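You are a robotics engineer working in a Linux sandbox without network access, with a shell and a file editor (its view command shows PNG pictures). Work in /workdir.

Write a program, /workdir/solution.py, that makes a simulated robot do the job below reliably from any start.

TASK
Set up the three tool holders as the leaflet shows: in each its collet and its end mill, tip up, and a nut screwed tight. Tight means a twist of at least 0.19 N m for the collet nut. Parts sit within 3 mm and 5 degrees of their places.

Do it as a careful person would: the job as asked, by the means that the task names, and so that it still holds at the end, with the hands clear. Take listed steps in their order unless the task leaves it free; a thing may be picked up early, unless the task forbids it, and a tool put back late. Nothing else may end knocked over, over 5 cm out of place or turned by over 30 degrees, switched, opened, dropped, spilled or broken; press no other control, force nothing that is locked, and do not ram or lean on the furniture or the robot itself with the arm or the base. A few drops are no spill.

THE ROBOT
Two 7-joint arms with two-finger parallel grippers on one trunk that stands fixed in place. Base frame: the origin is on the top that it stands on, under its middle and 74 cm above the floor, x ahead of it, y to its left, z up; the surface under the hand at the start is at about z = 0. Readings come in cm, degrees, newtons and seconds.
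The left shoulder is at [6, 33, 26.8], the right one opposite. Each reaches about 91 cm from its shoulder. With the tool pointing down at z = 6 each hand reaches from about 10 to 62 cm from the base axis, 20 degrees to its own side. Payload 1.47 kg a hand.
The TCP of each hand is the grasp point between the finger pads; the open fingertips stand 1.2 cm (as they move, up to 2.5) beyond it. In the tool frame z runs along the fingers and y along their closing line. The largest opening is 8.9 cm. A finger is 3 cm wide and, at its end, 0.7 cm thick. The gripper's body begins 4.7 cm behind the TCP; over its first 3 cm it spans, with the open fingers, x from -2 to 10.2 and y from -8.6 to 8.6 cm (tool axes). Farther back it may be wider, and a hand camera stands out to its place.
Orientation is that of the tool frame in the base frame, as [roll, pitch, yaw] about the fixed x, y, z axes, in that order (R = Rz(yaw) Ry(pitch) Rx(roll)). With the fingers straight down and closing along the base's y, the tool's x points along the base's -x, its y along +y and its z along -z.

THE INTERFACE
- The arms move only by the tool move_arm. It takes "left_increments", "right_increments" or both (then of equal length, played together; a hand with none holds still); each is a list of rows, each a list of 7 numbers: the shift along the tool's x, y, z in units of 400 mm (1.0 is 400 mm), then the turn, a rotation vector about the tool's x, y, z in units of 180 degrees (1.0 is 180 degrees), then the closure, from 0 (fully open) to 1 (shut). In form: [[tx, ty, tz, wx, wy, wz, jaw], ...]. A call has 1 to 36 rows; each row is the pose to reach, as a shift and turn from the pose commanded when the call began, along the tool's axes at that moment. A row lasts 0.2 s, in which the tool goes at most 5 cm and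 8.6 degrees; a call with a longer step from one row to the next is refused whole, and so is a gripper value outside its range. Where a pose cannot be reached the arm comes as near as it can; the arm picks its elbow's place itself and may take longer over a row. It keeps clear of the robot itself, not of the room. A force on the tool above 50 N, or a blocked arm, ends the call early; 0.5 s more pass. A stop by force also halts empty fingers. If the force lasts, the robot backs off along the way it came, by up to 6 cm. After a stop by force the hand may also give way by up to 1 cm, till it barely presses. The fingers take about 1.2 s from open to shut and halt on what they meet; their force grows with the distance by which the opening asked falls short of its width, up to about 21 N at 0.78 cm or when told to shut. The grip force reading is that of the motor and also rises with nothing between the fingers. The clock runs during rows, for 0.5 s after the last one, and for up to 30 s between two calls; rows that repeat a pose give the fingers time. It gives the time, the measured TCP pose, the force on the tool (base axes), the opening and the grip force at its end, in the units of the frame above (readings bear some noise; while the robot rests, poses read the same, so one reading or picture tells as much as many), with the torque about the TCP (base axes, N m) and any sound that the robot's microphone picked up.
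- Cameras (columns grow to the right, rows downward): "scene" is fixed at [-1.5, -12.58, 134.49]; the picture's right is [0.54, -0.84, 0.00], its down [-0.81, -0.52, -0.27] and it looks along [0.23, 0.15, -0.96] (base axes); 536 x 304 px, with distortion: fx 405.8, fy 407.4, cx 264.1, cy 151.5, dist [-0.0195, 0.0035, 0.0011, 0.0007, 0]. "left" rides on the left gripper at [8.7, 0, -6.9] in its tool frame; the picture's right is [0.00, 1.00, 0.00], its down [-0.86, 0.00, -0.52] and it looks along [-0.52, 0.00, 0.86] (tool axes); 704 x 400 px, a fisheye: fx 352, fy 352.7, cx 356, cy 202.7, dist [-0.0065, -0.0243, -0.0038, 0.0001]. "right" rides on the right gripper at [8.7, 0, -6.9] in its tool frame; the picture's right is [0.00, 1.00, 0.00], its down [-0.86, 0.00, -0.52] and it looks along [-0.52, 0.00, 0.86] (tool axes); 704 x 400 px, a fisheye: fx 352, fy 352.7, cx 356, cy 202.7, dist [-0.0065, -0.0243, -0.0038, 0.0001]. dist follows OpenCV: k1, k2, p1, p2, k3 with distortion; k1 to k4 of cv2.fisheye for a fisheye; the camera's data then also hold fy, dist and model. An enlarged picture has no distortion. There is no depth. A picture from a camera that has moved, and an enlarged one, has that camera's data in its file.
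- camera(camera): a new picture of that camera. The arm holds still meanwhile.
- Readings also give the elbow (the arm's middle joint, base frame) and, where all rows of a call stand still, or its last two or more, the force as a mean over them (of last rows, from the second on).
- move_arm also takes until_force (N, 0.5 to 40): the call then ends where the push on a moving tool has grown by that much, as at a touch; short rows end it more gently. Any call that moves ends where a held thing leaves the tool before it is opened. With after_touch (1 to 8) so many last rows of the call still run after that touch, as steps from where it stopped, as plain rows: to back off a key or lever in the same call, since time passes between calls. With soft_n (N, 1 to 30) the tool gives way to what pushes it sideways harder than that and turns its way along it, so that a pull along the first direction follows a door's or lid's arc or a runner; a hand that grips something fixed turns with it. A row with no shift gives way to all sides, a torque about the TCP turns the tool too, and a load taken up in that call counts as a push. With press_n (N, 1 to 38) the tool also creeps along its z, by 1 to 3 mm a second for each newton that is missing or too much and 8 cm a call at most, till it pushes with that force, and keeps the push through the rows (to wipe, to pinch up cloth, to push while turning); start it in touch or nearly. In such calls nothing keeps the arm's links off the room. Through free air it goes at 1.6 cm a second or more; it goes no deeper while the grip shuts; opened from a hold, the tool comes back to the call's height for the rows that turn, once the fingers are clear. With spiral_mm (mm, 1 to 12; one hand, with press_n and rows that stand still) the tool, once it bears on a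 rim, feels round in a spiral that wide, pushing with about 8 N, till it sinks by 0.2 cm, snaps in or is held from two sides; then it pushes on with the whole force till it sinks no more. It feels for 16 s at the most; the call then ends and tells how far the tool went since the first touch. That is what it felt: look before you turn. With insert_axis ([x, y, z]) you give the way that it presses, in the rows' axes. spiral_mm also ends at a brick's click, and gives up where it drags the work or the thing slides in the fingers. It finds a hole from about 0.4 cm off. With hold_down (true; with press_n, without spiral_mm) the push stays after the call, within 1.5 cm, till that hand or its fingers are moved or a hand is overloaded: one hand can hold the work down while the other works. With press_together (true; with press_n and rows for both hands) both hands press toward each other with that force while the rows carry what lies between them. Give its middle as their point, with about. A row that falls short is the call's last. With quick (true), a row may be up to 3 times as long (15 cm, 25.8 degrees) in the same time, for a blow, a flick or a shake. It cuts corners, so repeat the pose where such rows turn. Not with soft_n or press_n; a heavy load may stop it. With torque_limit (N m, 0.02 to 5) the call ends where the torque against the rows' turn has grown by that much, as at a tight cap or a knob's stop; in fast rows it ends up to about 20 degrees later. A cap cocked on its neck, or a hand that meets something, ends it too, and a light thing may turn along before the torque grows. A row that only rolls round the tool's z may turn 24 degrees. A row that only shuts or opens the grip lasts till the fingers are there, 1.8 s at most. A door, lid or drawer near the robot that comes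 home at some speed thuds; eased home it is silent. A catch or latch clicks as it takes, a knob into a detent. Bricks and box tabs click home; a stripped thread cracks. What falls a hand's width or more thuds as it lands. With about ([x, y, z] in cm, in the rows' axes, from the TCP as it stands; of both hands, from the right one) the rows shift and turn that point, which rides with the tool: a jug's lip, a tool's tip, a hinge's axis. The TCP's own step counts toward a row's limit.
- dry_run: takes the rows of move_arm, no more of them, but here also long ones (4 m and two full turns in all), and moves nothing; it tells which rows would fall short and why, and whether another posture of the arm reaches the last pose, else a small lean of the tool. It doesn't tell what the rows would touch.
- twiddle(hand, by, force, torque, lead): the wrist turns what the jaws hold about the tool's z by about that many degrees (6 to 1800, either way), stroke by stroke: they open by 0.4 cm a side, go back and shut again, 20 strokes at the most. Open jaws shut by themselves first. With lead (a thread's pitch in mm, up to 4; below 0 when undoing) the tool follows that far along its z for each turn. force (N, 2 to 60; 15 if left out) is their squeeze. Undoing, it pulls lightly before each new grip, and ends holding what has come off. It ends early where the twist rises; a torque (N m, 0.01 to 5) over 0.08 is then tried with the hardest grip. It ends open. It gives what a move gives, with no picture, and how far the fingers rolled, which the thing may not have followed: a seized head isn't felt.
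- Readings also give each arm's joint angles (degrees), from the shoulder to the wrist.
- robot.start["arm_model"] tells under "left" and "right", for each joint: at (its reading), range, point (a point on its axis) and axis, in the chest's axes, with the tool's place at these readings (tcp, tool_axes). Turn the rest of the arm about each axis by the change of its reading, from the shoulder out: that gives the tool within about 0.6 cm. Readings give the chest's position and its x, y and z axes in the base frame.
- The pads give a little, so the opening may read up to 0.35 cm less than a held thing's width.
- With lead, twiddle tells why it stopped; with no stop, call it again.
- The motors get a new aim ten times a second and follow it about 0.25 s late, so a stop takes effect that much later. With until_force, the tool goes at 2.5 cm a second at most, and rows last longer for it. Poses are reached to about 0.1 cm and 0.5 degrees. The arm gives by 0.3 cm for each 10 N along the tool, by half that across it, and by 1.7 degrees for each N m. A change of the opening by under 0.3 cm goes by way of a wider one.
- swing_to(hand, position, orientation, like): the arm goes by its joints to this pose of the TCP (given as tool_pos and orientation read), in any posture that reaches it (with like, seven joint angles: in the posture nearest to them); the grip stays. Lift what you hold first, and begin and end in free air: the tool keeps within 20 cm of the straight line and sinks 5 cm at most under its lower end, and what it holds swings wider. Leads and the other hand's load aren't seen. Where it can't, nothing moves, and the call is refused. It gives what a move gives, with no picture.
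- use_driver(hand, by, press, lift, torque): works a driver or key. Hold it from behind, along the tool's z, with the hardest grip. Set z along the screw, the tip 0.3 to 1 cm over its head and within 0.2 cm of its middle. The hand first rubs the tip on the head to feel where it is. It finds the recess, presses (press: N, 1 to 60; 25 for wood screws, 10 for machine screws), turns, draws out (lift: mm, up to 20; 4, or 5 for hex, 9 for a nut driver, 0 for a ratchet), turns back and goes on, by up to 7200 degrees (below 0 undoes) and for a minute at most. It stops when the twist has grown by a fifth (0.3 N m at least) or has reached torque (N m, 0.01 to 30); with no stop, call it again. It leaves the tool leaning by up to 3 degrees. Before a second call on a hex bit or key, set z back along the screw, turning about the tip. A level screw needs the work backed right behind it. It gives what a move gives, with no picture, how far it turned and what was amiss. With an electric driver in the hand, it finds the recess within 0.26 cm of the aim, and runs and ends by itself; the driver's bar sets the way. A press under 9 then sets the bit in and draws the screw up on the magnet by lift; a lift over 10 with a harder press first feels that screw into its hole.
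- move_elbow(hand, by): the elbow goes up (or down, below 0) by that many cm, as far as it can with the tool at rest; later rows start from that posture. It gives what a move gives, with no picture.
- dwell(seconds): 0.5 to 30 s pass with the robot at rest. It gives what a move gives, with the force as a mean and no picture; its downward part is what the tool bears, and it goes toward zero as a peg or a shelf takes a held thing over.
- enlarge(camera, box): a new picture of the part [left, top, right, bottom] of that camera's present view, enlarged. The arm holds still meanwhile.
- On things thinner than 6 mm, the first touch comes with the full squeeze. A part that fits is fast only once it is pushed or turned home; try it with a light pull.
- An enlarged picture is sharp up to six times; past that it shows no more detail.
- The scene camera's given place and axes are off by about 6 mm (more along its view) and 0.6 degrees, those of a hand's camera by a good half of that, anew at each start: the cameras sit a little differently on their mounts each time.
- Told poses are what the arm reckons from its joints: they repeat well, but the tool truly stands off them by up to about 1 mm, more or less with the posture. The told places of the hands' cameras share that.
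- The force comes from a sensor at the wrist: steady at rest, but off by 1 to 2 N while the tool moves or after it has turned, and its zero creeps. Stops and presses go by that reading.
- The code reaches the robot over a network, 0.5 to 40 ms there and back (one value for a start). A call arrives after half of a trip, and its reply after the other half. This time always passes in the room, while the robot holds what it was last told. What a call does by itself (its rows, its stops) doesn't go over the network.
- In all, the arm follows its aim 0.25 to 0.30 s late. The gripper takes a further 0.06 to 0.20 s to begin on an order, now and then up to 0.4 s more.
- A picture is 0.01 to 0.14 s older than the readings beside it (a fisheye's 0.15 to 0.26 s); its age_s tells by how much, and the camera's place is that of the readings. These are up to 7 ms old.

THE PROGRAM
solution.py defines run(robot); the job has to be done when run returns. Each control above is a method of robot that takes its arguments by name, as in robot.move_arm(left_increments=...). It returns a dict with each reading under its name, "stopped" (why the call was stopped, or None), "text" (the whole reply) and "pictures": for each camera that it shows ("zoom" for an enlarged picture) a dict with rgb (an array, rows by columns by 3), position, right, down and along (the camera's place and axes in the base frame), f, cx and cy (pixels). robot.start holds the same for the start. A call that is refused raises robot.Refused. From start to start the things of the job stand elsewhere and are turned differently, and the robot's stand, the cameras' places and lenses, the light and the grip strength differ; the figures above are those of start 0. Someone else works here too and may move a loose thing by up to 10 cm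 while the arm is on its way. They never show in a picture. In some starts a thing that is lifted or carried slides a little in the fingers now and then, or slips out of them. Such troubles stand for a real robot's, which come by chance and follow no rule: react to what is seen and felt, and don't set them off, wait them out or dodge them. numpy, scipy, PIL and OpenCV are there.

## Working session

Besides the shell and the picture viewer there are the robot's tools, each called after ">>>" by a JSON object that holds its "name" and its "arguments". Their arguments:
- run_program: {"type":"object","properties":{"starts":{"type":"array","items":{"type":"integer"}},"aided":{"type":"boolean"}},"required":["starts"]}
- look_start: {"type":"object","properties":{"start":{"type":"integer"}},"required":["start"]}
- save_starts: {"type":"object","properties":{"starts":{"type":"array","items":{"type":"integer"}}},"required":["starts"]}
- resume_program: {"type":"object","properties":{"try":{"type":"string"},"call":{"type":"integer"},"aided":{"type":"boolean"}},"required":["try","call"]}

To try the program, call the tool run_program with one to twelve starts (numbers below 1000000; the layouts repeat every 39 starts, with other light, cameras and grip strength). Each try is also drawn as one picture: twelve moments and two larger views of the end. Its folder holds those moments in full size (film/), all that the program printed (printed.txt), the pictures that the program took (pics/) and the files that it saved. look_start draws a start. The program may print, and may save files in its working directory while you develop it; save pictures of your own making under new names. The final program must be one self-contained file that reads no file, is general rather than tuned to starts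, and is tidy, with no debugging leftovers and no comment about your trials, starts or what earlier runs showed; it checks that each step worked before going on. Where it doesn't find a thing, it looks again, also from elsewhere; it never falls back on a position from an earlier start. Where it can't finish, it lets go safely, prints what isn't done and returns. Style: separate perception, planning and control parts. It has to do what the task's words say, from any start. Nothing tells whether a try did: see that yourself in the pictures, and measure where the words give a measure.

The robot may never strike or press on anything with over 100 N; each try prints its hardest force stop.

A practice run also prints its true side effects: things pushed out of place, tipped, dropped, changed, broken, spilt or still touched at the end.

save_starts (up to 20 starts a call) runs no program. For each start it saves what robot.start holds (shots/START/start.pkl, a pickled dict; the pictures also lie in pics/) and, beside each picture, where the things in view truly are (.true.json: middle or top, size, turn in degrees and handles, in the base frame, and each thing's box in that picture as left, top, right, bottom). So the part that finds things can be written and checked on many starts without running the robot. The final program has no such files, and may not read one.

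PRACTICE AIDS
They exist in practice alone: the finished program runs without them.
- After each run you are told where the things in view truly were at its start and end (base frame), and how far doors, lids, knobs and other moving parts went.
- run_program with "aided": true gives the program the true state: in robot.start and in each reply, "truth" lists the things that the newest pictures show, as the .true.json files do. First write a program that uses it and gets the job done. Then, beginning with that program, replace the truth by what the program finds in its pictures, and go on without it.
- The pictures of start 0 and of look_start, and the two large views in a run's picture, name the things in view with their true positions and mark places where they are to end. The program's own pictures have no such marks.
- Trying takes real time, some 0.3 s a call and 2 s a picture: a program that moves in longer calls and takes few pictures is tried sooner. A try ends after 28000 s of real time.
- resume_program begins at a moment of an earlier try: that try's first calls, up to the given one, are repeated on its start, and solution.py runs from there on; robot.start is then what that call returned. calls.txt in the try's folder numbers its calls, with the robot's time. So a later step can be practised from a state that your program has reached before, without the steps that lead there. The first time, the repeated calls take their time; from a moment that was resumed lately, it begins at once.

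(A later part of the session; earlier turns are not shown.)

>>> {"name": "run_program", "arguments": {"starts": [22,24,25,26,27,28,29,30,31,32,33,34], "aided": true}}

```text
start 22: the program ran to its end; ended at 967 s after 420 calls; force stops 0; side effects: none; picture: runs/024_start22/film.png
truly, at the start (base frame, cm): setting block middle [33.0, 4.1, 6.7], turned -78.0 degrees; small collet middle [12.0, 20.4, 2.1], turned 89.0 degrees; small end mill middle [21.9, -16.5, 4.6], turned -90.0 degrees; medium collet middle [43.4, 24.5, 2.1], turned -34.0 degrees; medium end mill middle [28.9, -19.5, 5.0], turned -90.0 degrees; large collet middle [34.7, 23.2, 2.9], turned -105.0 degrees; large end mill middle [35.9, -22.5, 5.4], turned -90.0 degrees; collet nut middle [16.7, 39.9, 1.6], turned -67.0 degrees; collet nut middle [30.7, 42.7, 1.1], turned 139.0 degrees; collet nut middle [15.9, 29.8, 1.6], turned -80.0 degrees; end mill board middle [28.5, -19.5, 1.7], turned -90.0 degrees; leaflet middle [60.9, 4.7, 13.3], turned -93.0 degrees; blue t-shirt middle [56.9, -34.3, 4.4], its own corners (two of the hem, then the upper outer ends) [[56.8, -22.0, 0.2], [57.6, -36.2, 0.1], [47.3, -24.1, 0.1], [62.6, -27.1, 0.1]], the middle of its top edge [53.5, -47.9, 0.5], 13% lying open; collet board middle [28.5, 30.5, 0.9], turned -90.0 degrees
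truly, at the end (base frame, cm): setting block middle [33.0, 4.1, 6.7], turned -78.0 degrees; small collet middle [27.6, 11.7, 12.4], turned 127.0 degrees; medium end mill middle [38.3, 5.3, 14.5], turned -77.0 degrees; large collet middle [31.2, -4.9, 12.4], turned 132.0 degrees; large end mill middle [31.2, -5.0, 14.9], turned -66.0 degrees; collet nut middle [38.4, 5.3, 13.3], turned -79.0 degrees; collet nut middle [27.6, 11.7, 13.3], turned 15.0 degrees; collet nut middle [31.1, -4.9, 13.3], turned -48.0 degrees; collet board middle [28.5, 30.5, 0.9], turned -90.0 degrees; grey t-shirt middle [56.4, 45.2, 5.4], its own corners (two of the hem, then the upper outer ends) [[53.5, 36.4, 0.2], [55.3, 41.2, 0.1], [62.5, 34.9, 1.7], [60.7, 38.0, 0.5]], the middle of its top edge [56.9, 48.2, 9.8], 10% lying open; end mill board middle [28.5, -19.5, 1.7], turned -90.0 degrees; blue t-shirt middle [56.9, -34.3, 4.4], its own corners (two of the hem, then the upper outer ends) [[56.8, -22.0, 0.2], [57.6, -36.2, 0.1], [47.3, -24.1, 0.1], [62.6, -27.1, 0.1]], the middle of its top edge [53.5, -47.9, 0.5], 13% lying open
709 nut: the hand does not get down to it: stopped in row 8 (left hand): the force on the tool
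967 All three holders are set up and tight.

start 24: the program ran to its end; ended at 1005 s after 460 calls; force stops 0; side effects: none; picture: runs/024_start24/film.png
truly, at the start (base frame, cm): setting block middle [33.1, 8.2, 6.7], turned -176.0 degrees; small collet middle [41.7, 44.5, 2.1], turned -112.0 degrees; small end mill middle [26.9, -16.5, 4.6], turned -90.0 degrees; medium collet middle [18.6, 38.9, 2.1], turned -91.0 degrees; medium end mill middle [33.9, -19.5, 5.0], turned -90.0 degrees; large collet middle [33.6, -6.4, 2.1], turned 179.0 degrees; large end mill middle [40.9, -22.5, 5.4], turned -90.0 degrees; collet nut middle [17.0, 33.1, 1.1], turned -11.0 degrees; collet nut middle [24.1, 43.2, 1.1], turned 88.0 degrees; collet nut middle [50.0, 30.5, 1.1], turned -73.0 degrees; end mill board middle [33.5, -19.5, 1.7], turned -90.0 degrees; collet board middle [33.5, 30.5, 0.9], turned -90.0 degrees; leaflet middle [65.1, 4.8, 13.3], turned -90.0 degrees; blue t-shirt middle [61.9, -34.3, 4.4], its own corners (two of the hem, then the upper outer ends) [[61.8, -22.0, 0.2], [62.6, -36.2, 0.1], [52.3, -24.1, 0.1], [67.6, -27.1, 0.1]], the middle of its top edge [58.5, -47.9, 0.5], 13% lying open
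truly, at the end (base frame, cm): setting block middle [33.1, 8.2, 6.7], turned -176.0 degrees; small collet middle [41.3, 12.5, 12.4], turned -162.0 degrees; small end mill middle [41.3, 12.5, 14.1], turned -87.0 degrees; medium collet middle [33.5, 2.6, 12.4], turned -123.0 degrees; medium end mill middle [33.5, 2.7, 14.5], turned -140.0 degrees; large collet middle [24.3, 11.2, 12.4], turned -78.0 degrees; large end mill middle [24.3, 11.3, 14.9], turned -43.0 degrees; collet nut middle [24.3, 11.2, 13.3], turned -26.0 degrees; collet nut middle [33.4, 2.7, 13.3], turned -12.0 degrees; collet nut middle [41.3, 12.4, 13.3], turned -87.0 degrees; collet board middle [33.5, 30.5, 0.9], turned -90.0 degrees; end mill board middle [33.5, -19.5, 1.7], turned -90.0 degrees; grey t-shirt middle [61.4, 45.2, 5.4], its own corners (two of the hem, then the upper outer ends) [[58.5, 36.4, 0.2], [60.3, 41.2, 0.1], [67.5, 34.9, 1.6], [65.7, 38.0, 0.5]], the middle of its top edge [61.9, 48.2, 9.8], 10% lying open; blue t-shirt middle [61.9, -34.3, 4.4], its own corners (two of the hem, then the upper outer ends) [[61.8, -22.0, 0.2], [62.6, -36.2, 0.1], [52.3, -24.1, 0.1], [67.6, -27.1, 0.1]], the middle of its top edge [58.5, -47.9, 0.5], 13% lying open
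224 large collet: it lies another way round
353 medium end mill: it has slipped out of the fingers
1005 All three holders are set up and tight.

start 25: the program ran to its end; ended at 837 s after 380 calls; force stops 0; side effects: none; picture: runs/024_start25/film.png
truly, at the start (base frame, cm): setting block middle [32.6, -4.5, 6.7], turned -86.0 degrees; small collet middle [38.9, 13.3, 2.9], turned -16.0 degrees; small end mill middle [27.6, -26.4, 4.6], turned -87.0 degrees; medium collet middle [17.0, 10.8, 2.1], turned -12.0 degrees; medium end mill middle [34.8, -29.0, 5.0], turned -87.0 degrees; large collet middle [25.8, 28.6, 2.9], turned 90.0 degrees; large end mill middle [42.0, -31.6, 5.4], turned -87.0 degrees; collet nut middle [48.1, 17.8, 1.1], turned -89.0 degrees; collet nut middle [35.1, 33.6, 1.1], turned -96.0 degrees; collet nut middle [27.2, 14.8, 2.0], turned -171.0 degrees; blue t-shirt middle [61.9, -44.3, 4.4], its own corners (two of the hem, then the upper outer ends) [[61.8, -32.0, 0.2], [62.6, -46.2, 0.1], [52.3, -34.1, 0.1], [67.6, -37.1, 0.1]], the middle of its top edge [58.5, -57.9, 0.5], 13% lying open; end mill board middle [34.4, -29.0, 1.7], turned -87.0 degrees; leaflet middle [64.9, 0.5, 13.3], turned -87.0 degrees; collet board middle [33.5, 20.5, 0.9], turned -90.0 degrees
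truly, at the end (base frame, cm): setting block middle [32.6, -4.5, 6.7], turned -86.0 degrees; small collet middle [28.4, 3.8, 12.4], turned 15.0 degrees; small end mill middle [28.4, 3.8, 14.1], turned -49.0 degrees; medium collet middle [38.1, -4.2, 12.4], turned 10.0 degrees; medium end mill middle [38.1, -4.2, 14.5], turned -53.0 degrees; large collet middle [29.5, -13.2, 12.4], turned 74.0 degrees; large end mill middle [29.5, -13.2, 14.9], turned -38.0 degrees; collet nut middle [28.4, 3.7, 13.3], turned -164.0 degrees; collet nut middle [38.1, -4.2, 13.3], turned -63.0 degrees; collet nut middle [29.5, -13.2, 13.3], turned 28.0 degrees; end mill board middle [34.4, -29.0, 1.7], turned -87.0 degrees; collet board middle [33.5, 20.5, 0.9], turned -90.0 degrees; grey t-shirt middle [61.4, 35.2, 5.4], its own corners (two of the hem, then the upper outer ends) [[58.5, 26.4, 0.2], [60.3, 31.2, 0.1], [67.5, 24.9, 1.7], [65.7, 28.0, 0.5]], the middle of its top edge [61.9, 38.2, 9.8], 10% lying open; blue t-shirt middle [61.9, -44.3, 4.4], its own corners (two of the hem, then the upper outer ends) [[61.8, -32.0, 0.2], [62.6, -46.2, 0.1], [52.3, -34.1, 0.1], [67.6, -37.1, 0.1]], the middle of its top edge [58.5, -57.9, 0.5], 13% lying open
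837 All three holders are set up and tight.

start 26: the program ran to its end; ended at 883 s after 392 calls; force stops 0; side effects: none; picture: runs/024_start26/film.png
truly, at the start (base frame, cm): setting block middle [26.9, 0.3, 6.7], turned -13.0 degrees; small collet middle [12.5, 22.8, 2.1], turned -57.0 degrees; small end mill middle [21.9, -21.5, 4.6], turned -90.0 degrees; medium collet middle [32.8, 22.0, 2.9], turned -18.0 degrees; medium end mill middle [28.9, -24.5, 5.0], turned -90.0 degrees; large collet middle [17.9, 19.5, 2.9], turned 117.0 degrees; large end mill middle [35.9, -27.5, 5.4], turned -90.0 degrees; collet nut middle [18.7, 35.5, 1.6], turned 160.0 degrees; collet nut middle [41.7, 32.3, 1.5], turned 140.0 degrees; collet nut middle [42.4, 23.4, 1.1], turned -14.0 degrees; end mill board middle [28.5, -24.5, 1.7], turned -90.0 degrees; leaflet middle [58.2, -4.8, 13.3], turned -87.0 degrees; blue t-shirt middle [56.9, -39.3, 4.4], its own corners (two of the hem, then the upper outer ends) [[56.8, -27.0, 0.2], [57.6, -41.2, 0.1], [47.3, -29.1, 0.1], [62.6, -32.1, 0.1]], the middle of its top edge [53.5, -52.9, 0.5], 13% lying open; collet board middle [28.5, 25.5, 0.9], turned -90.0 degrees
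truly, at the end (base frame, cm): setting block middle [26.9, 0.3, 6.7], turned -13.0 degrees; small collet middle [17.8, -1.3, 12.4], turned -55.0 degrees; small end mill middle [17.8, -1.3, 14.1], turned -56.0 degrees; medium collet middle [28.2, 5.7, 12.4], turned -58.0 degrees; medium end mill middle [28.2, 5.7, 14.5], turned -48.0 degrees; large collet middle [34.4, -5.2, 12.4], turned 137.0 degrees; large end mill middle [34.4, -5.2, 14.9], turned -55.0 degrees; collet nut middle [34.3, -5.2, 13.3], turned 174.0 degrees; collet nut middle [28.2, 5.7, 13.3], turned -128.0 degrees; collet nut middle [17.8, -1.3, 13.3], turned -80.0 degrees; collet board middle [28.5, 25.5, 0.9], turned -90.0 degrees; end mill board middle [28.5, -24.5, 1.7], turned -90.0 degrees; grey t-shirt middle [56.4, 40.2, 5.4], its own corners (two of the hem, then the upper outer ends) [[53.5, 31.4, 0.2], [55.3, 36.2, 0.1], [62.5, 29.9, 1.6], [60.7, 33.0, 0.5]], the middle of its top edge [56.9, 43.2, 9.8], 10% lying open; blue t-shirt middle [56.9, -39.3, 4.4], its own corners (two of the hem, then the upper outer ends) [[56.8, -27.0, 0.2], [57.6, -41.2, 0.1], [47.3, -29.1, 0.1], [62.6, -32.1, 0.1]], the middle of its top edge [53.5, -52.9, 0.5], 13% lying open
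490 nut: it is not seen where it was
883 All three holders are set up and tight.

start 27: the program ran to its end; ended at 1085 s after 541 calls; force stops 0; side effects: none; picture: runs/024_start27/film.png
truly, at the start (base frame, cm): setting block middle [20.1, -5.4, 6.7], turned -91.0 degrees; small collet middle [10.7, 24.4, 2.1], turned 143.0 degrees; small end mill middle [17.6, -26.2, 4.6], turned -89.0 degrees; medium collet middle [40.7, 20.9, 2.1], turned 79.0 degrees; medium end mill middle [24.6, -29.1, 5.0], turned -89.0 degrees; large collet middle [38.2, 2.9, 2.1], turned -21.0 degrees; large end mill middle [31.7, -31.9, 5.4], turned -89.0 degrees; collet nut middle [27.6, 32.3, 1.1], turned 179.0 degrees; collet nut middle [27.2, 20.7, 1.9], turned -118.0 degrees; collet nut middle [34.1, 33.6, 1.1], turned -85.0 degrees; blue t-shirt middle [51.9, -44.3, 4.4], its own corners (two of the hem, then the upper outer ends) [[51.8, -32.0, 0.2], [52.6, -46.2, 0.1], [42.3, -34.1, 0.1], [57.6, -37.1, 0.1]], the middle of its top edge [48.5, -58.0, 0.5], 13% lying open; leaflet middle [54.9, -8.9, 13.3], turned -86.0 degrees; end mill board middle [24.2, -29.1, 1.7], turned -89.0 degrees
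truly, at the end (base frame, cm): setting block middle [20.1, -5.4, 6.7], turned -91.0 degrees; small collet middle [16.7, 3.1, 12.4], turned 142.0 degrees; small end mill middle [16.7, 3.1, 14.1], turned -83.0 degrees; medium collet middle [25.7, -5.5, 12.4], turned 121.0 degrees; medium end mill middle [25.7, -5.5, 14.5], turned -48.0 degrees; large collet middle [16.3, -13.8, 12.4], turned -28.0 degrees; large end mill middle [16.3, -13.8, 14.9], turned -39.0 degrees; collet nut middle [25.7, -5.5, 13.3], turned 65.0 degrees; collet nut middle [20.5, -9.0, 8.5], turned -32.0 degrees; collet nut middle [16.7, 3.1, 13.3], turned 163.0 degrees; end mill board middle [24.2, -29.1, 1.7], turned -89.0 degrees; grey t-shirt middle [51.2, 35.3, 5.1], its own corners (two of the hem, then the upper outer ends) [[48.5, 26.4, 0.2], [50.3, 31.2, 0.1], [57.6, 24.9, 1.7], [55.7, 28.0, 0.5]], the middle of its top edge [51.3, 38.2, 9.4], 10% lying open; blue t-shirt middle [51.9, -44.3, 4.4], its own corners (two of the hem, then the upper outer ends) [[51.8, -32.0, 0.2], [52.6, -46.2, 0.1], [42.3, -34.1, 0.1], [57.6, -37.1, 0.1]], the middle of its top edge [48.5, -58.0, 0.5], 13% lying open; collet board middle [23.5, 20.5, 0.9], turned -90.0 degrees
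132 small collet: it has slipped out of the fingers
181 medium collet: it has slipped out of the fingers
283 medium collet: it has slipped out of the fingers
355 medium collet: the medium holder is not where it was
438 large collet: it has slipped out of the fingers
457 large collet: it has slipped out of the fingers
805 nut: it has slipped out of the fingers
1067 Giving up: no way is found to take the nut to its holder
1086 Not done: the large holder lacks its nut; the nut of the large holder is not tight

start 28: the program ran to its end; ended at 845 s after 375 calls; force stops 0; side effects: none; picture: runs/024_start28/film.png
truly, at the start (base frame, cm): setting block middle [33.5, 0.3, 6.7], turned -92.0 degrees; small collet middle [32.2, 18.2, 2.9], turned -147.0 degrees; small end mill middle [28.6, -21.2, 4.6], turned -86.0 degrees; medium collet middle [18.4, 14.8, 2.1], turned 159.0 degrees; medium end mill middle [35.8, -23.7, 5.0], turned -86.0 degrees; large collet middle [47.9, -2.3, 2.1], turned 112.0 degrees; large end mill middle [43.0, -26.2, 5.4], turned -86.0 degrees; collet nut middle [20.4, 22.6, 1.6], turned 1.0 degrees; collet nut middle [26.4, 38.4, 1.1], turned 156.0 degrees; collet nut middle [46.7, 36.5, 1.1], turned -169.0 degrees; end mill board middle [35.4, -23.7, 1.7], turned -86.0 degrees; blue t-shirt middle [61.9, -39.3, 4.4], its own corners (two of the hem, then the upper outer ends) [[61.8, -27.0, 0.2], [62.6, -41.2, 0.1], [52.3, -29.1, 0.1], [67.6, -32.1, 0.1]], the middle of its top edge [58.5, -52.9, 0.5], 13% lying open; leaflet middle [62.1, -3.4, 13.3], turned -89.0 degrees; collet board middle [33.5, 25.5, 0.9], turned -90.0 degrees
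truly, at the end (base frame, cm): setting block middle [33.5, 0.3, 6.7], turned -92.0 degrees; small collet middle [30.2, 9.0, 12.4], turned -143.0 degrees; small end mill middle [30.2, 9.0, 14.1], turned -52.0 degrees; medium collet middle [39.1, 0.2, 12.4], turned -167.0 degrees; medium end mill middle [39.1, 0.1, 14.5], turned -55.0 degrees; large collet middle [29.6, -8.0, 12.4], turned 128.0 degrees; large end mill middle [29.6, -8.0, 14.9], turned -51.0 degrees; collet nut middle [29.6, -8.0, 13.3], turned 19.0 degrees; collet nut middle [39.1, 0.2, 13.3], turned 89.0 degrees; collet nut middle [30.2, 9.0, 13.3], turned 103.0 degrees; collet board middle [33.5, 25.5, 0.9], turned -90.0 degrees; end mill board middle [35.4, -23.7, 1.7], turned -86.0 degrees; grey t-shirt middle [61.3, 40.2, 5.3], its own corners (two of the hem, then the upper outer ends) [[58.5, 31.4, 0.2], [60.3, 36.2, 0.1], [67.5, 29.9, 1.6], [65.7, 33.0, 0.5]], the middle of its top edge [61.6, 43.0, 9.7], 10% lying open; blue t-shirt middle [61.9, -39.3, 4.4], its own corners (two of the hem, then the upper outer ends) [[61.8, -27.0, 0.2], [62.6, -41.2, 0.1], [52.3, -29.1, 0.1], [67.6, -32.1, 0.1]], the middle of its top edge [58.5, -52.9, 0.5], 13% lying open
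845 All three holders are set up and tight.

start 29: the program ran to its end; ended at 873 s after 405 calls; force stops 0; side effects: none; picture: runs/024_start29/film.png
truly, at the start (base frame, cm): setting block middle [21.2, 3.6, 6.7], turned 94.0 degrees; small collet middle [43.0, 27.4, 2.9], turned -33.0 degrees; small end mill middle [28.4, -16.4, 4.6], turned -93.0 degrees; medium collet middle [19.0, 31.3, 2.1], turned 117.0 degrees; medium end mill middle [35.2, -19.8, 5.0], turned -93.0 degrees; large collet middle [48.1, 38.1, 2.1], turned -167.0 degrees; large end mill middle [42.0, -23.3, 5.4], turned -93.0 degrees; collet nut middle [29.1, 30.2, 1.9], turned 114.0 degrees; collet nut middle [43.1, 20.1, 1.6], turned 102.0 degrees; collet nut middle [44.0, 8.4, 1.1], turned -35.0 degrees; end mill board middle [34.8, -19.8, 1.7], turned -93.0 degrees; blue t-shirt middle [61.9, -34.3, 4.4], its own corners (two of the hem, then the upper outer ends) [[61.8, -22.0, 0.2], [62.6, -36.2, 0.1], [52.3, -24.1, 0.1], [67.6, -27.1, 0.1]], the middle of its top edge [58.5, -47.9, 0.5], 13% lying open; leaflet middle [63.4, 8.3, 13.3], turned -91.0 degrees; collet board middle [33.5, 30.5, 0.9], turned -90.0 degrees
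truly, at the end (base frame, cm): setting block middle [21.2, 3.6, 6.7], turned 94.0 degrees; small collet middle [25.4, -4.7, 12.4], turned -91.0 degrees; medium collet middle [15.7, 3.2, 12.4], turned 83.0 degrees; medium end mill middle [15.7, 3.2, 14.5], turned -39.0 degrees; large collet middle [24.4, 12.2, 12.4], turned -178.0 degrees; large end mill middle [24.4, 12.3, 14.9], turned -32.0 degrees; collet nut middle [24.4, 12.3, 13.3], turned 156.0 degrees; collet nut middle [15.7, 3.2, 13.3], turned 115.0 degrees; collet nut middle [25.4, -4.7, 13.3], turned -50.0 degrees; collet board middle [33.5, 30.5, 0.9], turned -90.0 degrees; end mill board middle [34.7, -19.8, 1.7], turned -93.0 degrees; grey t-shirt middle [61.3, 45.2, 5.4], its own corners (two of the hem, then the upper outer ends) [[58.5, 36.4, 0.2], [60.3, 41.2, 0.1], [67.5, 34.9, 1.6], [65.7, 38.0, 0.5]], the middle of its top edge [61.8, 48.1, 9.8], 10% lying open; blue t-shirt middle [61.9, -34.3, 4.4], its own corners (two of the hem, then the upper outer ends) [[61.8, -22.0, 0.2], [62.6, -36.2, 0.1], [52.3, -24.1, 0.1], [67.6, -27.1, 0.1]], the middle of its top edge [58.5, -47.9, 0.5], 13% lying open
134 small collet: the hand does not get down to it: stopped in row 7 (left hand): the force on
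873 All three holders are set up and tight.

start 30: the program ran to its end; ended at 867 s after 377 calls; force stops 0; side effects: none; picture: runs/024_start30/film.png
truly, at the start (base frame, cm): setting block middle [28.2, -7.8, 6.7], turned -169.0 degrees; small collet middle [32.7, 15.0, 2.9], turned 66.0 degrees; small end mill middle [21.9, -31.5, 4.6], turned -90.0 degrees; medium collet middle [20.9, 25.6, 2.1], turned -157.0 degrees; medium end mill middle [28.9, -34.5, 5.0], turned -90.0 degrees; large collet middle [42.9, 7.7, 2.1], turned 177.0 degrees; large end mill middle [35.9, -37.5, 5.4], turned -90.0 degrees; collet nut middle [15.5, 11.6, 1.6], turned -31.0 degrees; collet nut middle [30.5, 29.2, 1.1], turned 16.0 degrees; collet nut middle [12.9, 21.6, 1.1], turned -162.0 degrees; blue t-shirt middle [56.9, -49.3, 4.4], its own corners (two of the hem, then the upper outer ends) [[56.8, -37.0, 0.2], [57.6, -51.2, 0.1], [47.3, -39.1, 0.1], [62.6, -42.1, 0.1]], the middle of its top edge [53.5, -62.9, 0.5], 13% lying open; leaflet middle [60.2, -3.9, 13.3], turned -90.0 degrees; end mill board middle [28.5, -34.5, 1.7], turned -90.0 degrees; collet board middle [28.5, 15.5, 0.9], turned -90.0 degrees
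truly, at the end (base frame, cm): setting block middle [28.2, -7.8, 6.7], turned -169.0 degrees; small collet middle [35.9, -2.6, 12.4], turned 56.0 degrees; small end mill middle [35.8, -2.5, 14.1], turned -75.0 degrees; medium collet middle [29.3, -13.2, 12.4], turned -135.0 degrees; medium end mill middle [29.3, -13.2, 14.5], turned -44.0 degrees; large collet middle [19.2, -5.9, 12.4], turned 90.0 degrees; large end mill middle [19.2, -5.9, 14.9], turned -24.0 degrees; collet nut middle [29.3, -13.2, 13.3], turned -166.0 degrees; collet nut middle [35.9, -2.6, 13.3], turned 33.0 degrees; collet nut middle [19.2, -5.8, 13.3], turned -174.0 degrees; end mill board middle [28.5, -34.5, 1.7], turned -90.0 degrees; blue t-shirt middle [56.9, -49.3, 4.4], its own corners (two of the hem, then the upper outer ends) [[56.8, -37.0, 0.2], [57.6, -51.2, 0.1], [47.3, -39.1, 0.1], [62.6, -42.1, 0.1]], the middle of its top edge [53.5, -62.9, 0.5], 13% lying open; grey t-shirt middle [56.4, 30.2, 5.4], its own corners (two of the hem, then the upper outer ends) [[53.5, 21.4, 0.2], [55.3, 26.2, 0.1], [62.5, 19.9, 1.7], [60.7, 23.0, 0.5]], the middle of its top edge [56.9, 33.2, 9.8], 10% lying open; collet board middle [28.5, 15.5, 0.9], turned -90.0 degrees
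867 All three holders are set up and tight.

start 31: the program ran to its end; ended at 841 s after 370 calls; force stops 0; side effects: none; picture: runs/024_start31/film.png
truly, at the start (base frame, cm): setting block middle [26.2, 4.6, 6.7], turned -149.0 degrees; small collet middle [47.5, 7.1, 2.1], turned -180.0 degrees; small end mill middle [26.9, -16.5, 4.6], turned -90.0 degrees; medium collet middle [20.3, 36.2, 2.1], turned 74.0 degrees; medium end mill middle [33.9, -19.5, 5.0], turned -90.0 degrees; large collet middle [47.8, 13.5, 2.1], turned -44.0 degrees; large end mill middle [40.9, -22.5, 5.4], turned -90.0 degrees; collet nut middle [37.9, 42.6, 1.1], turned -8.0 degrees; collet nut middle [47.8, 25.4, 1.1], turned -107.0 degrees; collet nut middle [28.4, 43.5, 1.1], turned 120.0 degrees; end mill board middle [33.5, -19.5, 1.7], turned -90.0 degrees; leaflet middle [63.0, 3.6, 13.3], turned -92.0 degrees; collet board middle [33.8, 29.8, 0.9], turned -90.0 degrees; blue t-shirt middle [61.9, -34.3, 4.4], its own corners (two of the hem, then the upper outer ends) [[61.8, -22.0, 0.2], [62.6, -36.2, 0.1], [52.3, -24.1, 0.1], [67.6, -27.1, 0.1]], the middle of its top edge [58.5, -47.9, 0.5], 13% lying open; window housing middle [54.5, -10.5, 73.6], turned -90.0 degrees
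truly, at the end (base frame, cm): setting block middle [26.2, 4.6, 6.7], turned -149.0 degrees; small collet middle [31.7, 12.2, 12.4], turned 83.0 degrees; medium collet middle [29.1, -0.1, 12.4], turned 36.0 degrees; medium end mill middle [29.1, -0.2, 14.5], turned -60.0 degrees; large collet middle [17.1, 3.4, 12.4], turned -70.0 degrees; large end mill middle [17.1, 3.4, 14.9], turned -34.0 degrees; collet nut middle [29.1, -0.1, 13.3], turned -141.0 degrees; collet nut middle [31.7, 12.1, 13.3], turned -166.0 degrees; collet nut middle [17.1, 3.4, 13.3], turned -5.0 degrees; collet board middle [33.8, 29.8, 0.9], turned -90.0 degrees; end mill board middle [33.5, -19.5, 1.7], turned -90.0 degrees; grey t-shirt middle [61.4, 45.2, 5.4], its own corners (two of the hem, then the upper outer ends) [[58.5, 36.4, 0.2], [60.3, 41.2, 0.1], [67.5, 34.9, 1.7], [65.7, 38.0, 0.5]], the middle of its top edge [61.9, 48.2, 9.8], 10% lying open; blue t-shirt middle [61.9, -34.3, 4.4], its own corners (two of the hem, then the upper outer ends) [[61.8, -22.0, 0.2], [62.6, -36.2, 0.1], [52.3, -24.1, 0.1], [67.6, -27.1, 0.1]], the middle of its top edge [58.5, -47.9, 0.5], 13% lying open
841 All three holders are set up and tight.

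start 32: the program ran to its end; ended at 974 s after 420 calls; force stops 0; side effects: none; picture: runs/024_start32/film.png
truly, at the start (base frame, cm): setting block middle [23.1, -5.0, 6.7], turned -108.0 degrees; small collet middle [17.7, 33.4, 2.1], turned -11.0 degrees; small end mill middle [21.9, -26.5, 4.6], turned -90.0 degrees; medium collet middle [42.9, -1.3, 2.1], turned -89.0 degrees; medium end mill middle [28.9, -29.5, 5.0], turned -90.0 degrees; large collet middle [24.6, 18.6, 2.9], turned -77.0 degrees; large end mill middle [35.9, -32.5, 5.4], turned -90.0 degrees; collet nut middle [25.8, 28.9, 1.9], turned 140.0 degrees; collet nut middle [41.4, 20.6, 1.6], turned -39.0 degrees; collet nut middle [43.5, 12.1, 1.1], turned -171.0 degrees; leaflet middle [59.9, -4.3, 13.3], turned -90.0 degrees; blue t-shirt middle [56.9, -44.3, 4.4], its own corners (two of the hem, then the upper outer ends) [[56.8, -32.0, 0.2], [57.6, -46.2, 0.1], [47.3, -34.1, 0.1], [62.6, -37.1, 0.1]], the middle of its top edge [53.5, -57.9, 0.5], 13% lying open; end mill board middle [28.5, -29.5, 1.7], turned -90.0 degrees; collet board middle [28.5, 20.5, 0.9], turned -90.0 degrees
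truly, at the end (base frame, cm): setting block middle [23.1, -5.0, 6.7], turned -108.0 degrees; small collet middle [22.3, 4.2, 12.4], turned -45.0 degrees; small end mill middle [22.3, 4.2, 14.1], turned -60.0 degrees; medium collet middle [28.3, -6.8, 12.4], turned -90.0 degrees; medium end mill middle [28.4, -6.7, 14.5], turned -54.0 degrees; large collet middle [16.9, -11.9, 12.4], turned -179.0 degrees; large end mill middle [16.9, -11.9, 14.9], turned -38.0 degrees; collet nut middle [16.9, -11.9, 13.3], turned 93.0 degrees; collet nut middle [28.3, -6.7, 13.3], turned -99.0 degrees; collet nut middle [22.3, 4.2, 13.3], turned 167.0 degrees; end mill board middle [28.5, -29.5, 1.7], turned -90.0 degrees; grey t-shirt middle [56.4, 35.2, 5.4], its own corners (two of the hem, then the upper outer ends) [[53.5, 26.4, 0.2], [55.3, 31.2, 0.1], [62.5, 24.9, 1.7], [60.7, 28.0, 0.5]], the middle of its top edge [56.9, 38.2, 9.8], 10% lying open; collet board middle [28.5, 20.5, 0.9], turned -90.0 degrees; blue t-shirt middle [56.9, -44.3, 4.4], its own corners (two of the hem, then the upper outer ends) [[56.8, -32.0, 0.2], [57.6, -46.2, 0.1], [47.3, -34.1, 0.1], [62.6, -37.1, 0.1]], the middle of its top edge [53.5, -57.9, 0.5], 13% lying open
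298 large end mill: it has slipped out of the fingers
974 All three holders are set up and tight.

start 33: the program ran to its end; ended at 855 s after 375 calls; force stops 0; side effects: none; picture: runs/024_start33/film.png
truly, at the start (base frame, cm): setting block middle [27.1, -3.6, 6.7], turned -89.0 degrees; small collet middle [38.1, 21.6, 2.9], turned -82.0 degrees; small end mill middle [23.7, -26.1, 4.6], turned -87.0 degrees; medium collet middle [25.8, 30.6, 2.1], turned 163.0 degrees; medium end mill middle [30.8, -28.7, 5.0], turned -87.0 degrees; large collet middle [40.6, -0.7, 2.1], turned -179.0 degrees; large end mill middle [38.0, -31.3, 5.4], turned -87.0 degrees; collet nut middle [15.8, 25.7, 1.6], turned 92.0 degrees; collet nut middle [32.2, 31.9, 1.1], turned 3.0 degrees; collet nut middle [40.5, 28.6, 1.6], turned 171.0 degrees; blue t-shirt middle [56.9, -44.3, 4.4], its own corners (two of the hem, then the upper outer ends) [[56.8, -32.0, 0.2], [57.6, -46.2, 0.1], [47.3, -34.1, 0.1], [62.6, -37.1, 0.1]], the middle of its top edge [53.5, -57.9, 0.5], 13% lying open; end mill board middle [30.4, -28.7, 1.7], turned -87.0 degrees; collet board middle [28.5, 20.5, 0.9], turned -90.0 degrees; leaflet middle [59.1, -8.4, 13.3], turned -93.0 degrees
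truly, at the end (base frame, cm): setting block middle [27.1, -3.6, 6.7], turned -89.0 degrees; large collet middle [23.6, -12.2, 12.4], turned -155.0 degrees; large end mill middle [23.6, -12.2, 14.9], turned -50.0 degrees; collet nut middle [23.7, -12.1, 13.3], turned 136.0 degrees; collet nut middle [23.3, 4.9, 13.3], turned 28.0 degrees; end mill board middle [30.4, -28.7, 1.7], turned -87.0 degrees; grey t-shirt middle [56.1, 35.2, 5.2], its own corners (two of the hem, then the upper outer ends) [[53.5, 26.4, 0.2], [55.3, 31.2, 0.1], [62.6, 24.9, 1.7], [60.7, 28.0, 0.5]], the middle of its top edge [56.3, 38.1, 9.6], 10% lying open; collet board middle [28.5, 20.5, 0.9], turned -90.0 degrees; blue t-shirt middle [56.9, -44.3, 4.4], its own corners (two of the hem, then the upper outer ends) [[56.8, -32.0, 0.2], [57.6, -46.2, 0.1], [47.3, -34.1, 0.1], [62.6, -37.1, 0.1]], the middle of its top edge [53.5, -57.9, 0.5], 13% lying open
855 All three holders are set up and tight.

start 34: the program ran to its end; ended at 918 s after 406 calls; force stops 0; side effects: none; picture: runs/024_start34/film.png
truly, at the start (base frame, cm): setting block middle [35.6, -4.7, 6.7], turned 109.0 degrees; small collet middle [17.6, 26.3, 2.1], turned -67.0 degrees; small end mill middle [26.9, -26.5, 4.6], turned -90.0 degrees; medium collet middle [28.3, 32.7, 1.5], turned -180.0 degrees; medium end mill middle [33.9, -29.5, 5.0], turned -90.0 degrees; large collet middle [34.0, 33.5, 1.5], turned 2.0 degrees; large end mill middle [40.9, -32.5, 5.4], turned -90.0 degrees; collet nut middle [25.9, 15.9, 2.0], turned 162.0 degrees; collet nut middle [41.5, 30.1, 1.7], turned -20.0 degrees; collet nut middle [47.4, 19.6, 1.1], turned 107.0 degrees; end mill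 board middle [33.5, -29.5, 1.7], turned -90.0 degrees; blue t-shirt middle [61.9, -44.3, 4.4], its own corners (two of the hem, then the upper outer ends) [[61.8, -32.0, 0.2], [62.6, -46.2, 0.1], [52.3, -34.1, 0.1], [67.6, -37.1, 0.1]], the middle of its top edge [58.5, -57.9, 0.5], 13% lying open; collet board middle [33.5, 20.5, 0.9], turned -90.0 degrees; leaflet middle [64.0, 0.9, 13.3], turned -95.0 degrees
truly, at the end (base frame, cm): setting block middle [35.6, -4.7, 6.7], turned 109.0 degrees; small end mill middle [41.8, -11.5, 14.1], turned -77.0 degrees; medium collet middle [30.3, -6.5, 12.4], turned -46.0 degrees; medium end mill middle [30.3, -6.4, 14.5], turned -48.0 degrees; large collet middle [36.4, 4.5, 12.4], turned 122.0 degrees; large end mill middle [36.4, 4.5, 14.9], turned -41.0 degrees; collet nut middle [30.4, -6.4, 13.3], turned 88.0 degrees; collet nut middle [36.4, 4.5, 13.3], turned -155.0 degrees; collet nut middle [41.8, -11.6, 13.3], turned 72.0 degrees; end mill board middle [33.5, -29.5, 1.7], turned -90.0 degrees; collet board middle [33.5, 20.5, 0.9], turned -90.0 degrees; grey t-shirt middle [61.4, 35.2, 5.4], its own corners (two of the hem, then the upper outer ends) [[58.5, 26.4, 0.2], [60.3, 31.2, 0.1], [67.5, 24.9, 1.7], [65.7, 28.0, 0.5]], the middle of its top edge [61.9, 38.2, 9.8], 10% lying open; blue t-shirt middle [61.9, -44.3, 4.4], its own corners (two of the hem, then the upper outer ends) [[61.8, -32.0, 0.2], [62.6, -46.2, 0.1], [52.3, -34.1, 0.1], [67.6, -37.1, 0.1]], the middle of its top edge [58.5, -57.9, 0.5], 13% lying open
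261 large collet: it is not seen to sit properly in the holder
918 All three holders are set up and tight.
```

```bash
cd /workdir && cat tmp/seg.py; python tmp/seg.py 024_start27 780 1090 'plan|TRUTH|PRINT|recognise|locate_loose|let_go' | cut -c1-260; echo; python tmp/seg.py 024_start27 340 365 | cut -c1-220; ls runs/024_start27/none*
```

```text
import sys,re
d,a,b=sys.argv[1],float(sys.argv[2]),float(sys.argv[3]); pat=sys.argv[4] if len(sys.argv)>4 else '.'
n=0
for l in open(f'/workdir/runs/{d}/log.txt'):
    try: t=float(l[:7])
    except: print(l.rstrip()); continue
    if a<=t<=b and re.search(pat,l):
        l=re.sub(r' q\[.*','',l); l=re.sub(r'\s+',' ',l).replace('[ ','[').replace('; the commanded pose is now the measured one','').replace(' 0.0s','').replace(' 0.1s','').replace('end mill','mill').replace('locate_','')
        l=re.sub(r'(\d+\.\d)\d(?=[ \]])(?<!m\d\.\d\d)(?<!ev\d\.\d\d)',r'\1',l) if 'held' not in l and 'fitted' not in l and 'holder' not in l else l
        print(l[:175])
 782.8 plan v152 0.8s left nut [27.1 20.7 1.9] t0.0 m0.94 | true collet nut d=[-0.0 0.0 0.0] t0 gt0 fr0.8 o6.6 c0.8+2.0+0.7 
 789.2 loose v153 0.2s nut [27.1 20.6 1.9] t0.0 m0.94 | true collet nut d=[-0.0 -0.0 0.0] t0 
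 789.2 loose v153 nut [27.1 20.6 1.5] t179.1 m0.43 | true collet nut d=[-0.0 -0.0 -0.3] t0 
 792.7 loose v155 0.2s nut [27.1 20.6 1.9] t0.0 m0.85 | true collet nut d=[-0.0 -0.0 0.0] t0 
 792.7 loose v155 nut [27.0 20.3 1.9] t180.0 m0.18 | true collet nut d=[-0.1 -0.3 0.0] t0 
 804.6 TRUTH collet nut now [20.5 -9. 8.5] t 180 before [array([34.1, 33.6, 1.1]), array([16.7, 3.1, 13.9]), array([16.7, 3.1, 13.4])] 
 804.6 PRINT nut: it has slipped out of the fingers 
 804.6 let_go foot [25.6 -5.6 22.5] F[0. 0.1 -0.3] 
 807.5 recognise v157 0.5s nut [20.2 -8.9 8.0] t179.9 m0.86 | true collet nut d=[-0.2 0.0 -0.4] t180 ev1.31 spot[18.9 -7.9 8.4 ] x1 
 807.5 plan v157 2.3s left nut [27.6 32.3 1.1] t0.0 m0.87 | true collet nut d=[0.0 0.0 0.0] t0 gt10 fr0.4 o6.6 c1.5+1.5+0.7 
 814.9 loose v158 0.2s nut [27.5 32.2 1.1] t0.0 m0.94 | true collet nut d=[-0.0 -0.0 0.0] t0 
 814.9 loose v158 nut [27.5 32.3 0.7] t179.1 m0.39 | true collet nut d=[-0.0 0.0 -0.3] t0 
 818.5 loose v160 0.2s nut [27.5 32.3 1.1] t0.0 m0.84 | true collet nut d=[-0.1 -0. 0.0] t0 
 818.5 loose v160 nut [27.6 32.5 1.1] t180.0 m0.19 | true collet nut d=[0.0 0.2 0.0] t0 
 843.9 let_go foot [25.7 -5.5 12.7] F[0.4 0.2 0.1] 
 995.3 plan v169 14.9s NONE 
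1026.8 recognise v172 0.9s nut [44.5 27.7 1.8 ] t14.0 m0.12 | true small collet d=[27.8 24.6 -10.6 ] t0 ev0.35 spot[42.2 26.2 2. ] x1 
1031.4 recognise v174 0.4s nut [20.1 -9.0 7.9] t179.8 m0.88 | true collet nut d=[-0.3 -0.0 -0.5] t180 ev1.28 spot[18.8 -8.2 8.4 ] x1 
1031.4 plan v174 14.6s NONE 
1062.4 recognise v177 0.9s nut [44.3 27.8 1.7] t24.4 m0.11 | true small collet d=[27.6 24.7 -10.6] t0 ev0.35 spot[42.2 26.2 2. ] x1 
1067.0 recognise v179 0.4s nut [20.2 -9.0 7.9] t179.9 m0.87 | true collet nut d=[-0.3 -0.0 -0.5] t180 ev1.27 spot[18.8 -8.2 8.4 ] x1 
1067.0 plan v179 15.0s NONE 
1067.0 PRINT Giving up: no way is found to take the nut to its holder 
1085.5 PRINT Not done: the large holder lacks its nut; the nut of the large holder is not tight 

 346.6 insert left w2.9 
 352.0 held v083 [3.82 -0.02 2.8 ] ax[-0.97 0.01 -0.26] m0.64 change [0.02 -0.02 0.03] | true medium collet d=[-0.01 -0.01 -0.04] t1 
 352.0 holder v084 [25.25 -6.26 7.17] moved [-0.47 -0.77 -0.25] m0.68 
 354.9 held v085 [3.82 -0.02 2.8 ] ax[-0.97 0.01 -0.26] m0.65 change [0. -0. -0.] | true medium collet d=[-0.01 0.06 -0.1 ] t1 
 354.9 holder v086 [25.47 -6.06 7.14] moved [0.22 0.2 -0.03] m0.32 
 354.9 PRINT medium collet: the medium holder is not where it was 
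 354.9 put_back left w2.9 
 358.2 set_down left w2.9 
 364.7 held v087 [3.75 0.01 3.17] ax[-0.94 -0. -0.34] m0.62 change [-0.07 0.03 0.37] | true medium collet d=[-0.05 -0.02 0.02] t85 
runs/024_start27/none1031.pkl
runs/024_start27/none1067.pkl
runs/024_start27/none995.pkl
```

```bash
cd /workdir && python tmp/seg.py 024_start22 690 712 | cut -c1-250; echo; python tmp/seg.py 024_start24 205 240 | cut -c1-250; echo;  python tmp/seg.py 024_start29 115 140 | cut -c1-250; echo; python tmp/seg.py 024_start34 235 290 | cut -c1-250; grep -h "large collet" runs/024_start24/log.txt | head -4 | cut -c1-200
```

```text
 704.2 loose v111 nut [16. 29.7 1.5] t12.4 m0.81 | true collet nut d=[0.1 -0.0 -0.0] t12 
 704.2 loose v111 nut [16.4 29.6 1.7] t167.8 m0.46 | true collet nut d=[0.5 -0.1 0.1] t12 
 704.2 review left [17. 29. 10.] v112 
 706.0 loose v113 nut [16.0 29.8 1.5] t12.4 m0.84 | true collet nut d=[0.1 -0. -0.0] t12 
 706.0 loose v113 nut [16.3 29.6 1.7 ] t167.8 m0.40 | true collet nut d=[0.4 -0.1 0.1 ] t12 
 709.3 move_arm left [16.71, 29.42, 4.3] F [0.1, 0.4, 0.2] w 6.5 stopped in row 8 (left hand): the force on the tool changed by as much as was asked; the commanded pose now li
 709.3 PRINT nut: the hand does not get down to it: stopped in row 8 (left hand): the force on the tool changed by as much as was asked; the commanded pose now lies on the row
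 709.3 put_back left w6.5 
 709.3 let_go foot [15.7 29.8 1.3] F[0.1 0.4 0.2] 

 206.2 held v053 [1.51 -0.01 1.18] ax[-0.7 0.01 0.71] m0.76 change [-0.01 -0. 0. ] | true large collet d=[0.09 -0.06 -0.06] t90 
 210.4 move_arm right [33.93, -38.27, 3.3] F [0.1, -0.6, -0.1] w 2.9 stopped in row 13 (right hand): the force on the tool changed by as much as was asked; the commanded pose 
 210.4 let_go foot [33.9 -38.4 1.4] F[0.1 -0.6 -0.1] 
 211.6 TRUTH large collet now [33.9 -36.4 1.5] t 90 before [array([33.6, -6.4, 2.1])] 
 213.5 plan v053 6.3s right large collet [33.9 -36.4 1.4] t89.8 m0.42 | true large collet d=[0.0 -0.0 -0.0] t90 ->[34. -36.5 0. ] t0 gt45 fr1.0 o4.6 c2.7+2.0+0.9 
 224.3 loose v054 large collet [34. -36.3 1.5 ] t90.0 m0.42 | true large collet d=[0.1 0.0 -0. ] t90 
 224.3 loose v054 large collet [34. -36.3 1.5 ] t90.0 m0.60 | true large collet d=[0.1 0.0 -0. ] t90 
 224.3 PRINT large collet: it lies another way round 
 224.3 put_back right w4.5 
 224.3 let_go foot [33.9 -36.4 18.4] F[0.2 -0.1 0.3] 
 226.1 review right [34. -35. 19.] v055 
 227.2 plan v055 10.0s right large collet [34. -36.3 1.5 ] t90.0 m0.60 | true large collet d=[0.1 0.0 -0. ] t90 ->[34. -36.5 0. ] t0 gt45 fr1.0 o4.6 c2.8+1.8+1.1 

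 115.0 review left [30. 29. 30.] v036 
 116.0 recognise v037 1.0s medium collet [18.9 31.3 2.0] t0.0 m0.72 | true medium collet d=[-0.0 0.0 -0.0] t0 ev1.04 spot[18.7 31.7 2. ] x1 
 119.0 review left [30. 43. 30.] v038 
 120.1 recognise v039 1.9s large collet [48.1 38.2 2.0] t0.0 m0.78 | true large collet d=[0.0 0.1 -0.0] t0 ev0.99 spot[49. 38.2 2. ] x1 
 120.1 fit small collet small 
 120.1 plan v039 0.2s left small collet [42.9 27.4 3.0] t5.1 m0.79 | true small collet d=[-0.0 0.0 0.1] t5 gt0 fr2.2 o4.6 c0.2+0.9+0.7 
 128.5 loose v040 small collet [43. 27.4 2.9] t5.0 m0.76 | true small collet d=[-0. 0.0 0.0] t5 
 128.5 loose v040 small collet [43. 27.4 2.9] t174.5 m0.64 | true small collet d=[-0. 0.0 0.0] t5 
 128.5 review left [43. 28. 20.] v041 
 131.2 loose v042 small collet [43.0 27.4 2.9] t5.0 m0.82 | true small collet d=[0.0 0.0 0.0] t5 
 131.2 loose v042 small collet [43. 27.4 2.9] t174.6 m0.59 | true small collet d=[-0. 0.0 0.0] t5 
 132.4 TRUTH small collet now [41.3 31.2 2.9] t 0 before [array([43. , 27.4, 2.9])] 
 134.4 move_arm left [43.31, 27.45, 7.1] F [0.2, -0.2, 1.1] w 4.6 stopped in row 7 (left hand): the force on the tool changed by as much as was asked; the commanded pose now l
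 134.4 PRINT small collet: the hand does not get down to it: stopped in row 7 (left hand): the force on the tool changed by as much as was asked; the commanded pose now lies o
 134.4 put_back left w4.6 
 134.4 let_go foot None F[0.2 -0.2 1.1] 
 136.8 review left [43. 27. 17.] v043 
 137.9 recognise v044 1.0s small collet [41.2 31.1 2.8] t0.0 m0.80 | true small collet d=[-0.0 -0.0 -0.0] t0 ev1.26 spot[40.2 31.5 2. ] x1 
 137.9 plan v044 0.2s left small collet [41.2 31.1 2.8] t0.0 m0.80 | true small collet d=[-0.0 -0.0 -0.0] t0 gt0 fr2.2 o4.6 c0.1+1.0+0.9 

 237.3 loose v065 large collet [34.0 33.4 1.4] t90.0 m0.55 | true large collet d=[0.0 -0.0 -0.0] t90 
 237.3 loose v065 large collet [34.0 33.4 1.4] t90.0 m0.39 | true large collet d=[0.0 -0.0 -0.0] t90 
 245.6 insert left w2.8 
 250.9 held v066 0.3s [3.83 0.02 2.84] ax[-0.97 -0.01 -0.25] m0.57 change [0.03 0.02 0.07] | true large collet d=[0.02 0.05 -0.02] t1 
 250.9 holder v067 [36.32 4.54 7.4 ] moved [-0.05 -0.03 0.01] m0.70 
 253.8 held v068 0.4s [3.83 0.02 2.84] ax[-0.97 -0.01 -0.25] m0.59 change [0. 0. -0.] | true large collet d=[-0.04 0.06 0.02] t0 
 253.8 holder v069 [36.36 4.56 7.4 ] moved [0.04 0.02 -0. ] m0.69 
 258.0 let_go foot [36.3 4.5 11.2] F[-0.3 0.3 -1.4] 
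 261.1 holder v070 [36.59 4.92 7.17] moved [0.23 0.36 -0.23] m0.50 
 261.1 fitted v070 3.0s large collet none | true large collet d=[0.19 0.42 0.77] t0 
 261.1 PRINT large collet: it is not seen to sit properly in the holder 
 261.1 put_back left w4.6 
 261.1 let_go foot [36.3 4.6 17.3] F[-0.1 0.2 0.1] 
 265.8 review left [38. 6. 24.] v071 
 267.0 inspect large collet 
 272.3 holder v072 [36.36 4.57 7.39] moved [-0.23 -0.34 0.23] m0.83 
 272.3 fitted v072 0.3s large collet [-0. 0. 2.92] t0.5 m0.71 | true large collet d=[-0.03 0.07 -0.04] t0 
 272.3 fit small mill small 
 272.3 plan v072 0.2s right small mill [26.9 -26.5 4.5] t0.0 m0.74 | true small mill d=[0.0 -0.0 -0.0] t0 gt0 fr4.7 o2.4 c0.0+1.5+0.6 
 281.3 loose v073 small mill [26.8 -26.5 4.5] t0.0 m0.76 | true small mill d=[-0.0 -0.0 -0.0] t0 
 281.3 has_mill v073 True -0.2 
 281.3 review right [27. -27. 24.] v074 
 283.9 loose v075 small mill [26.9 -26.5 4.5] t0.0 m0.79 | true small mill d=[-0. -0.0 -0.0] t0 
 283.9 has_mill v075 True -0.2 
  78.6    recognise v019 0.8s large collet [33.59 -6.5   2.05] t180.0 m0.73 | true large collet d=[-0.01 -0.1  -0.05] t0 ev1.18 spot[33.75 -6.5   2.  ] x1
 164.2 fit large collet large
 164.2    plan v048 9.4s right large collet [33.59 -6.5   2.05] t180.0 m0.73 | true large collet d=[-0.01 -0.1  -0.05] t0 ->[ 34.   -38.55   1.5 ] t90 gt135 fr-2.0 o4.6 c2.8+1.4+1.3 q[ -14.    7.   35
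 183.7    locate_loose v049 0.1s large collet [33.72 -6.45  2.05] t180.0 m0.80 | true large collet d=[ 0.12 -0.05 -0.05] t0
```

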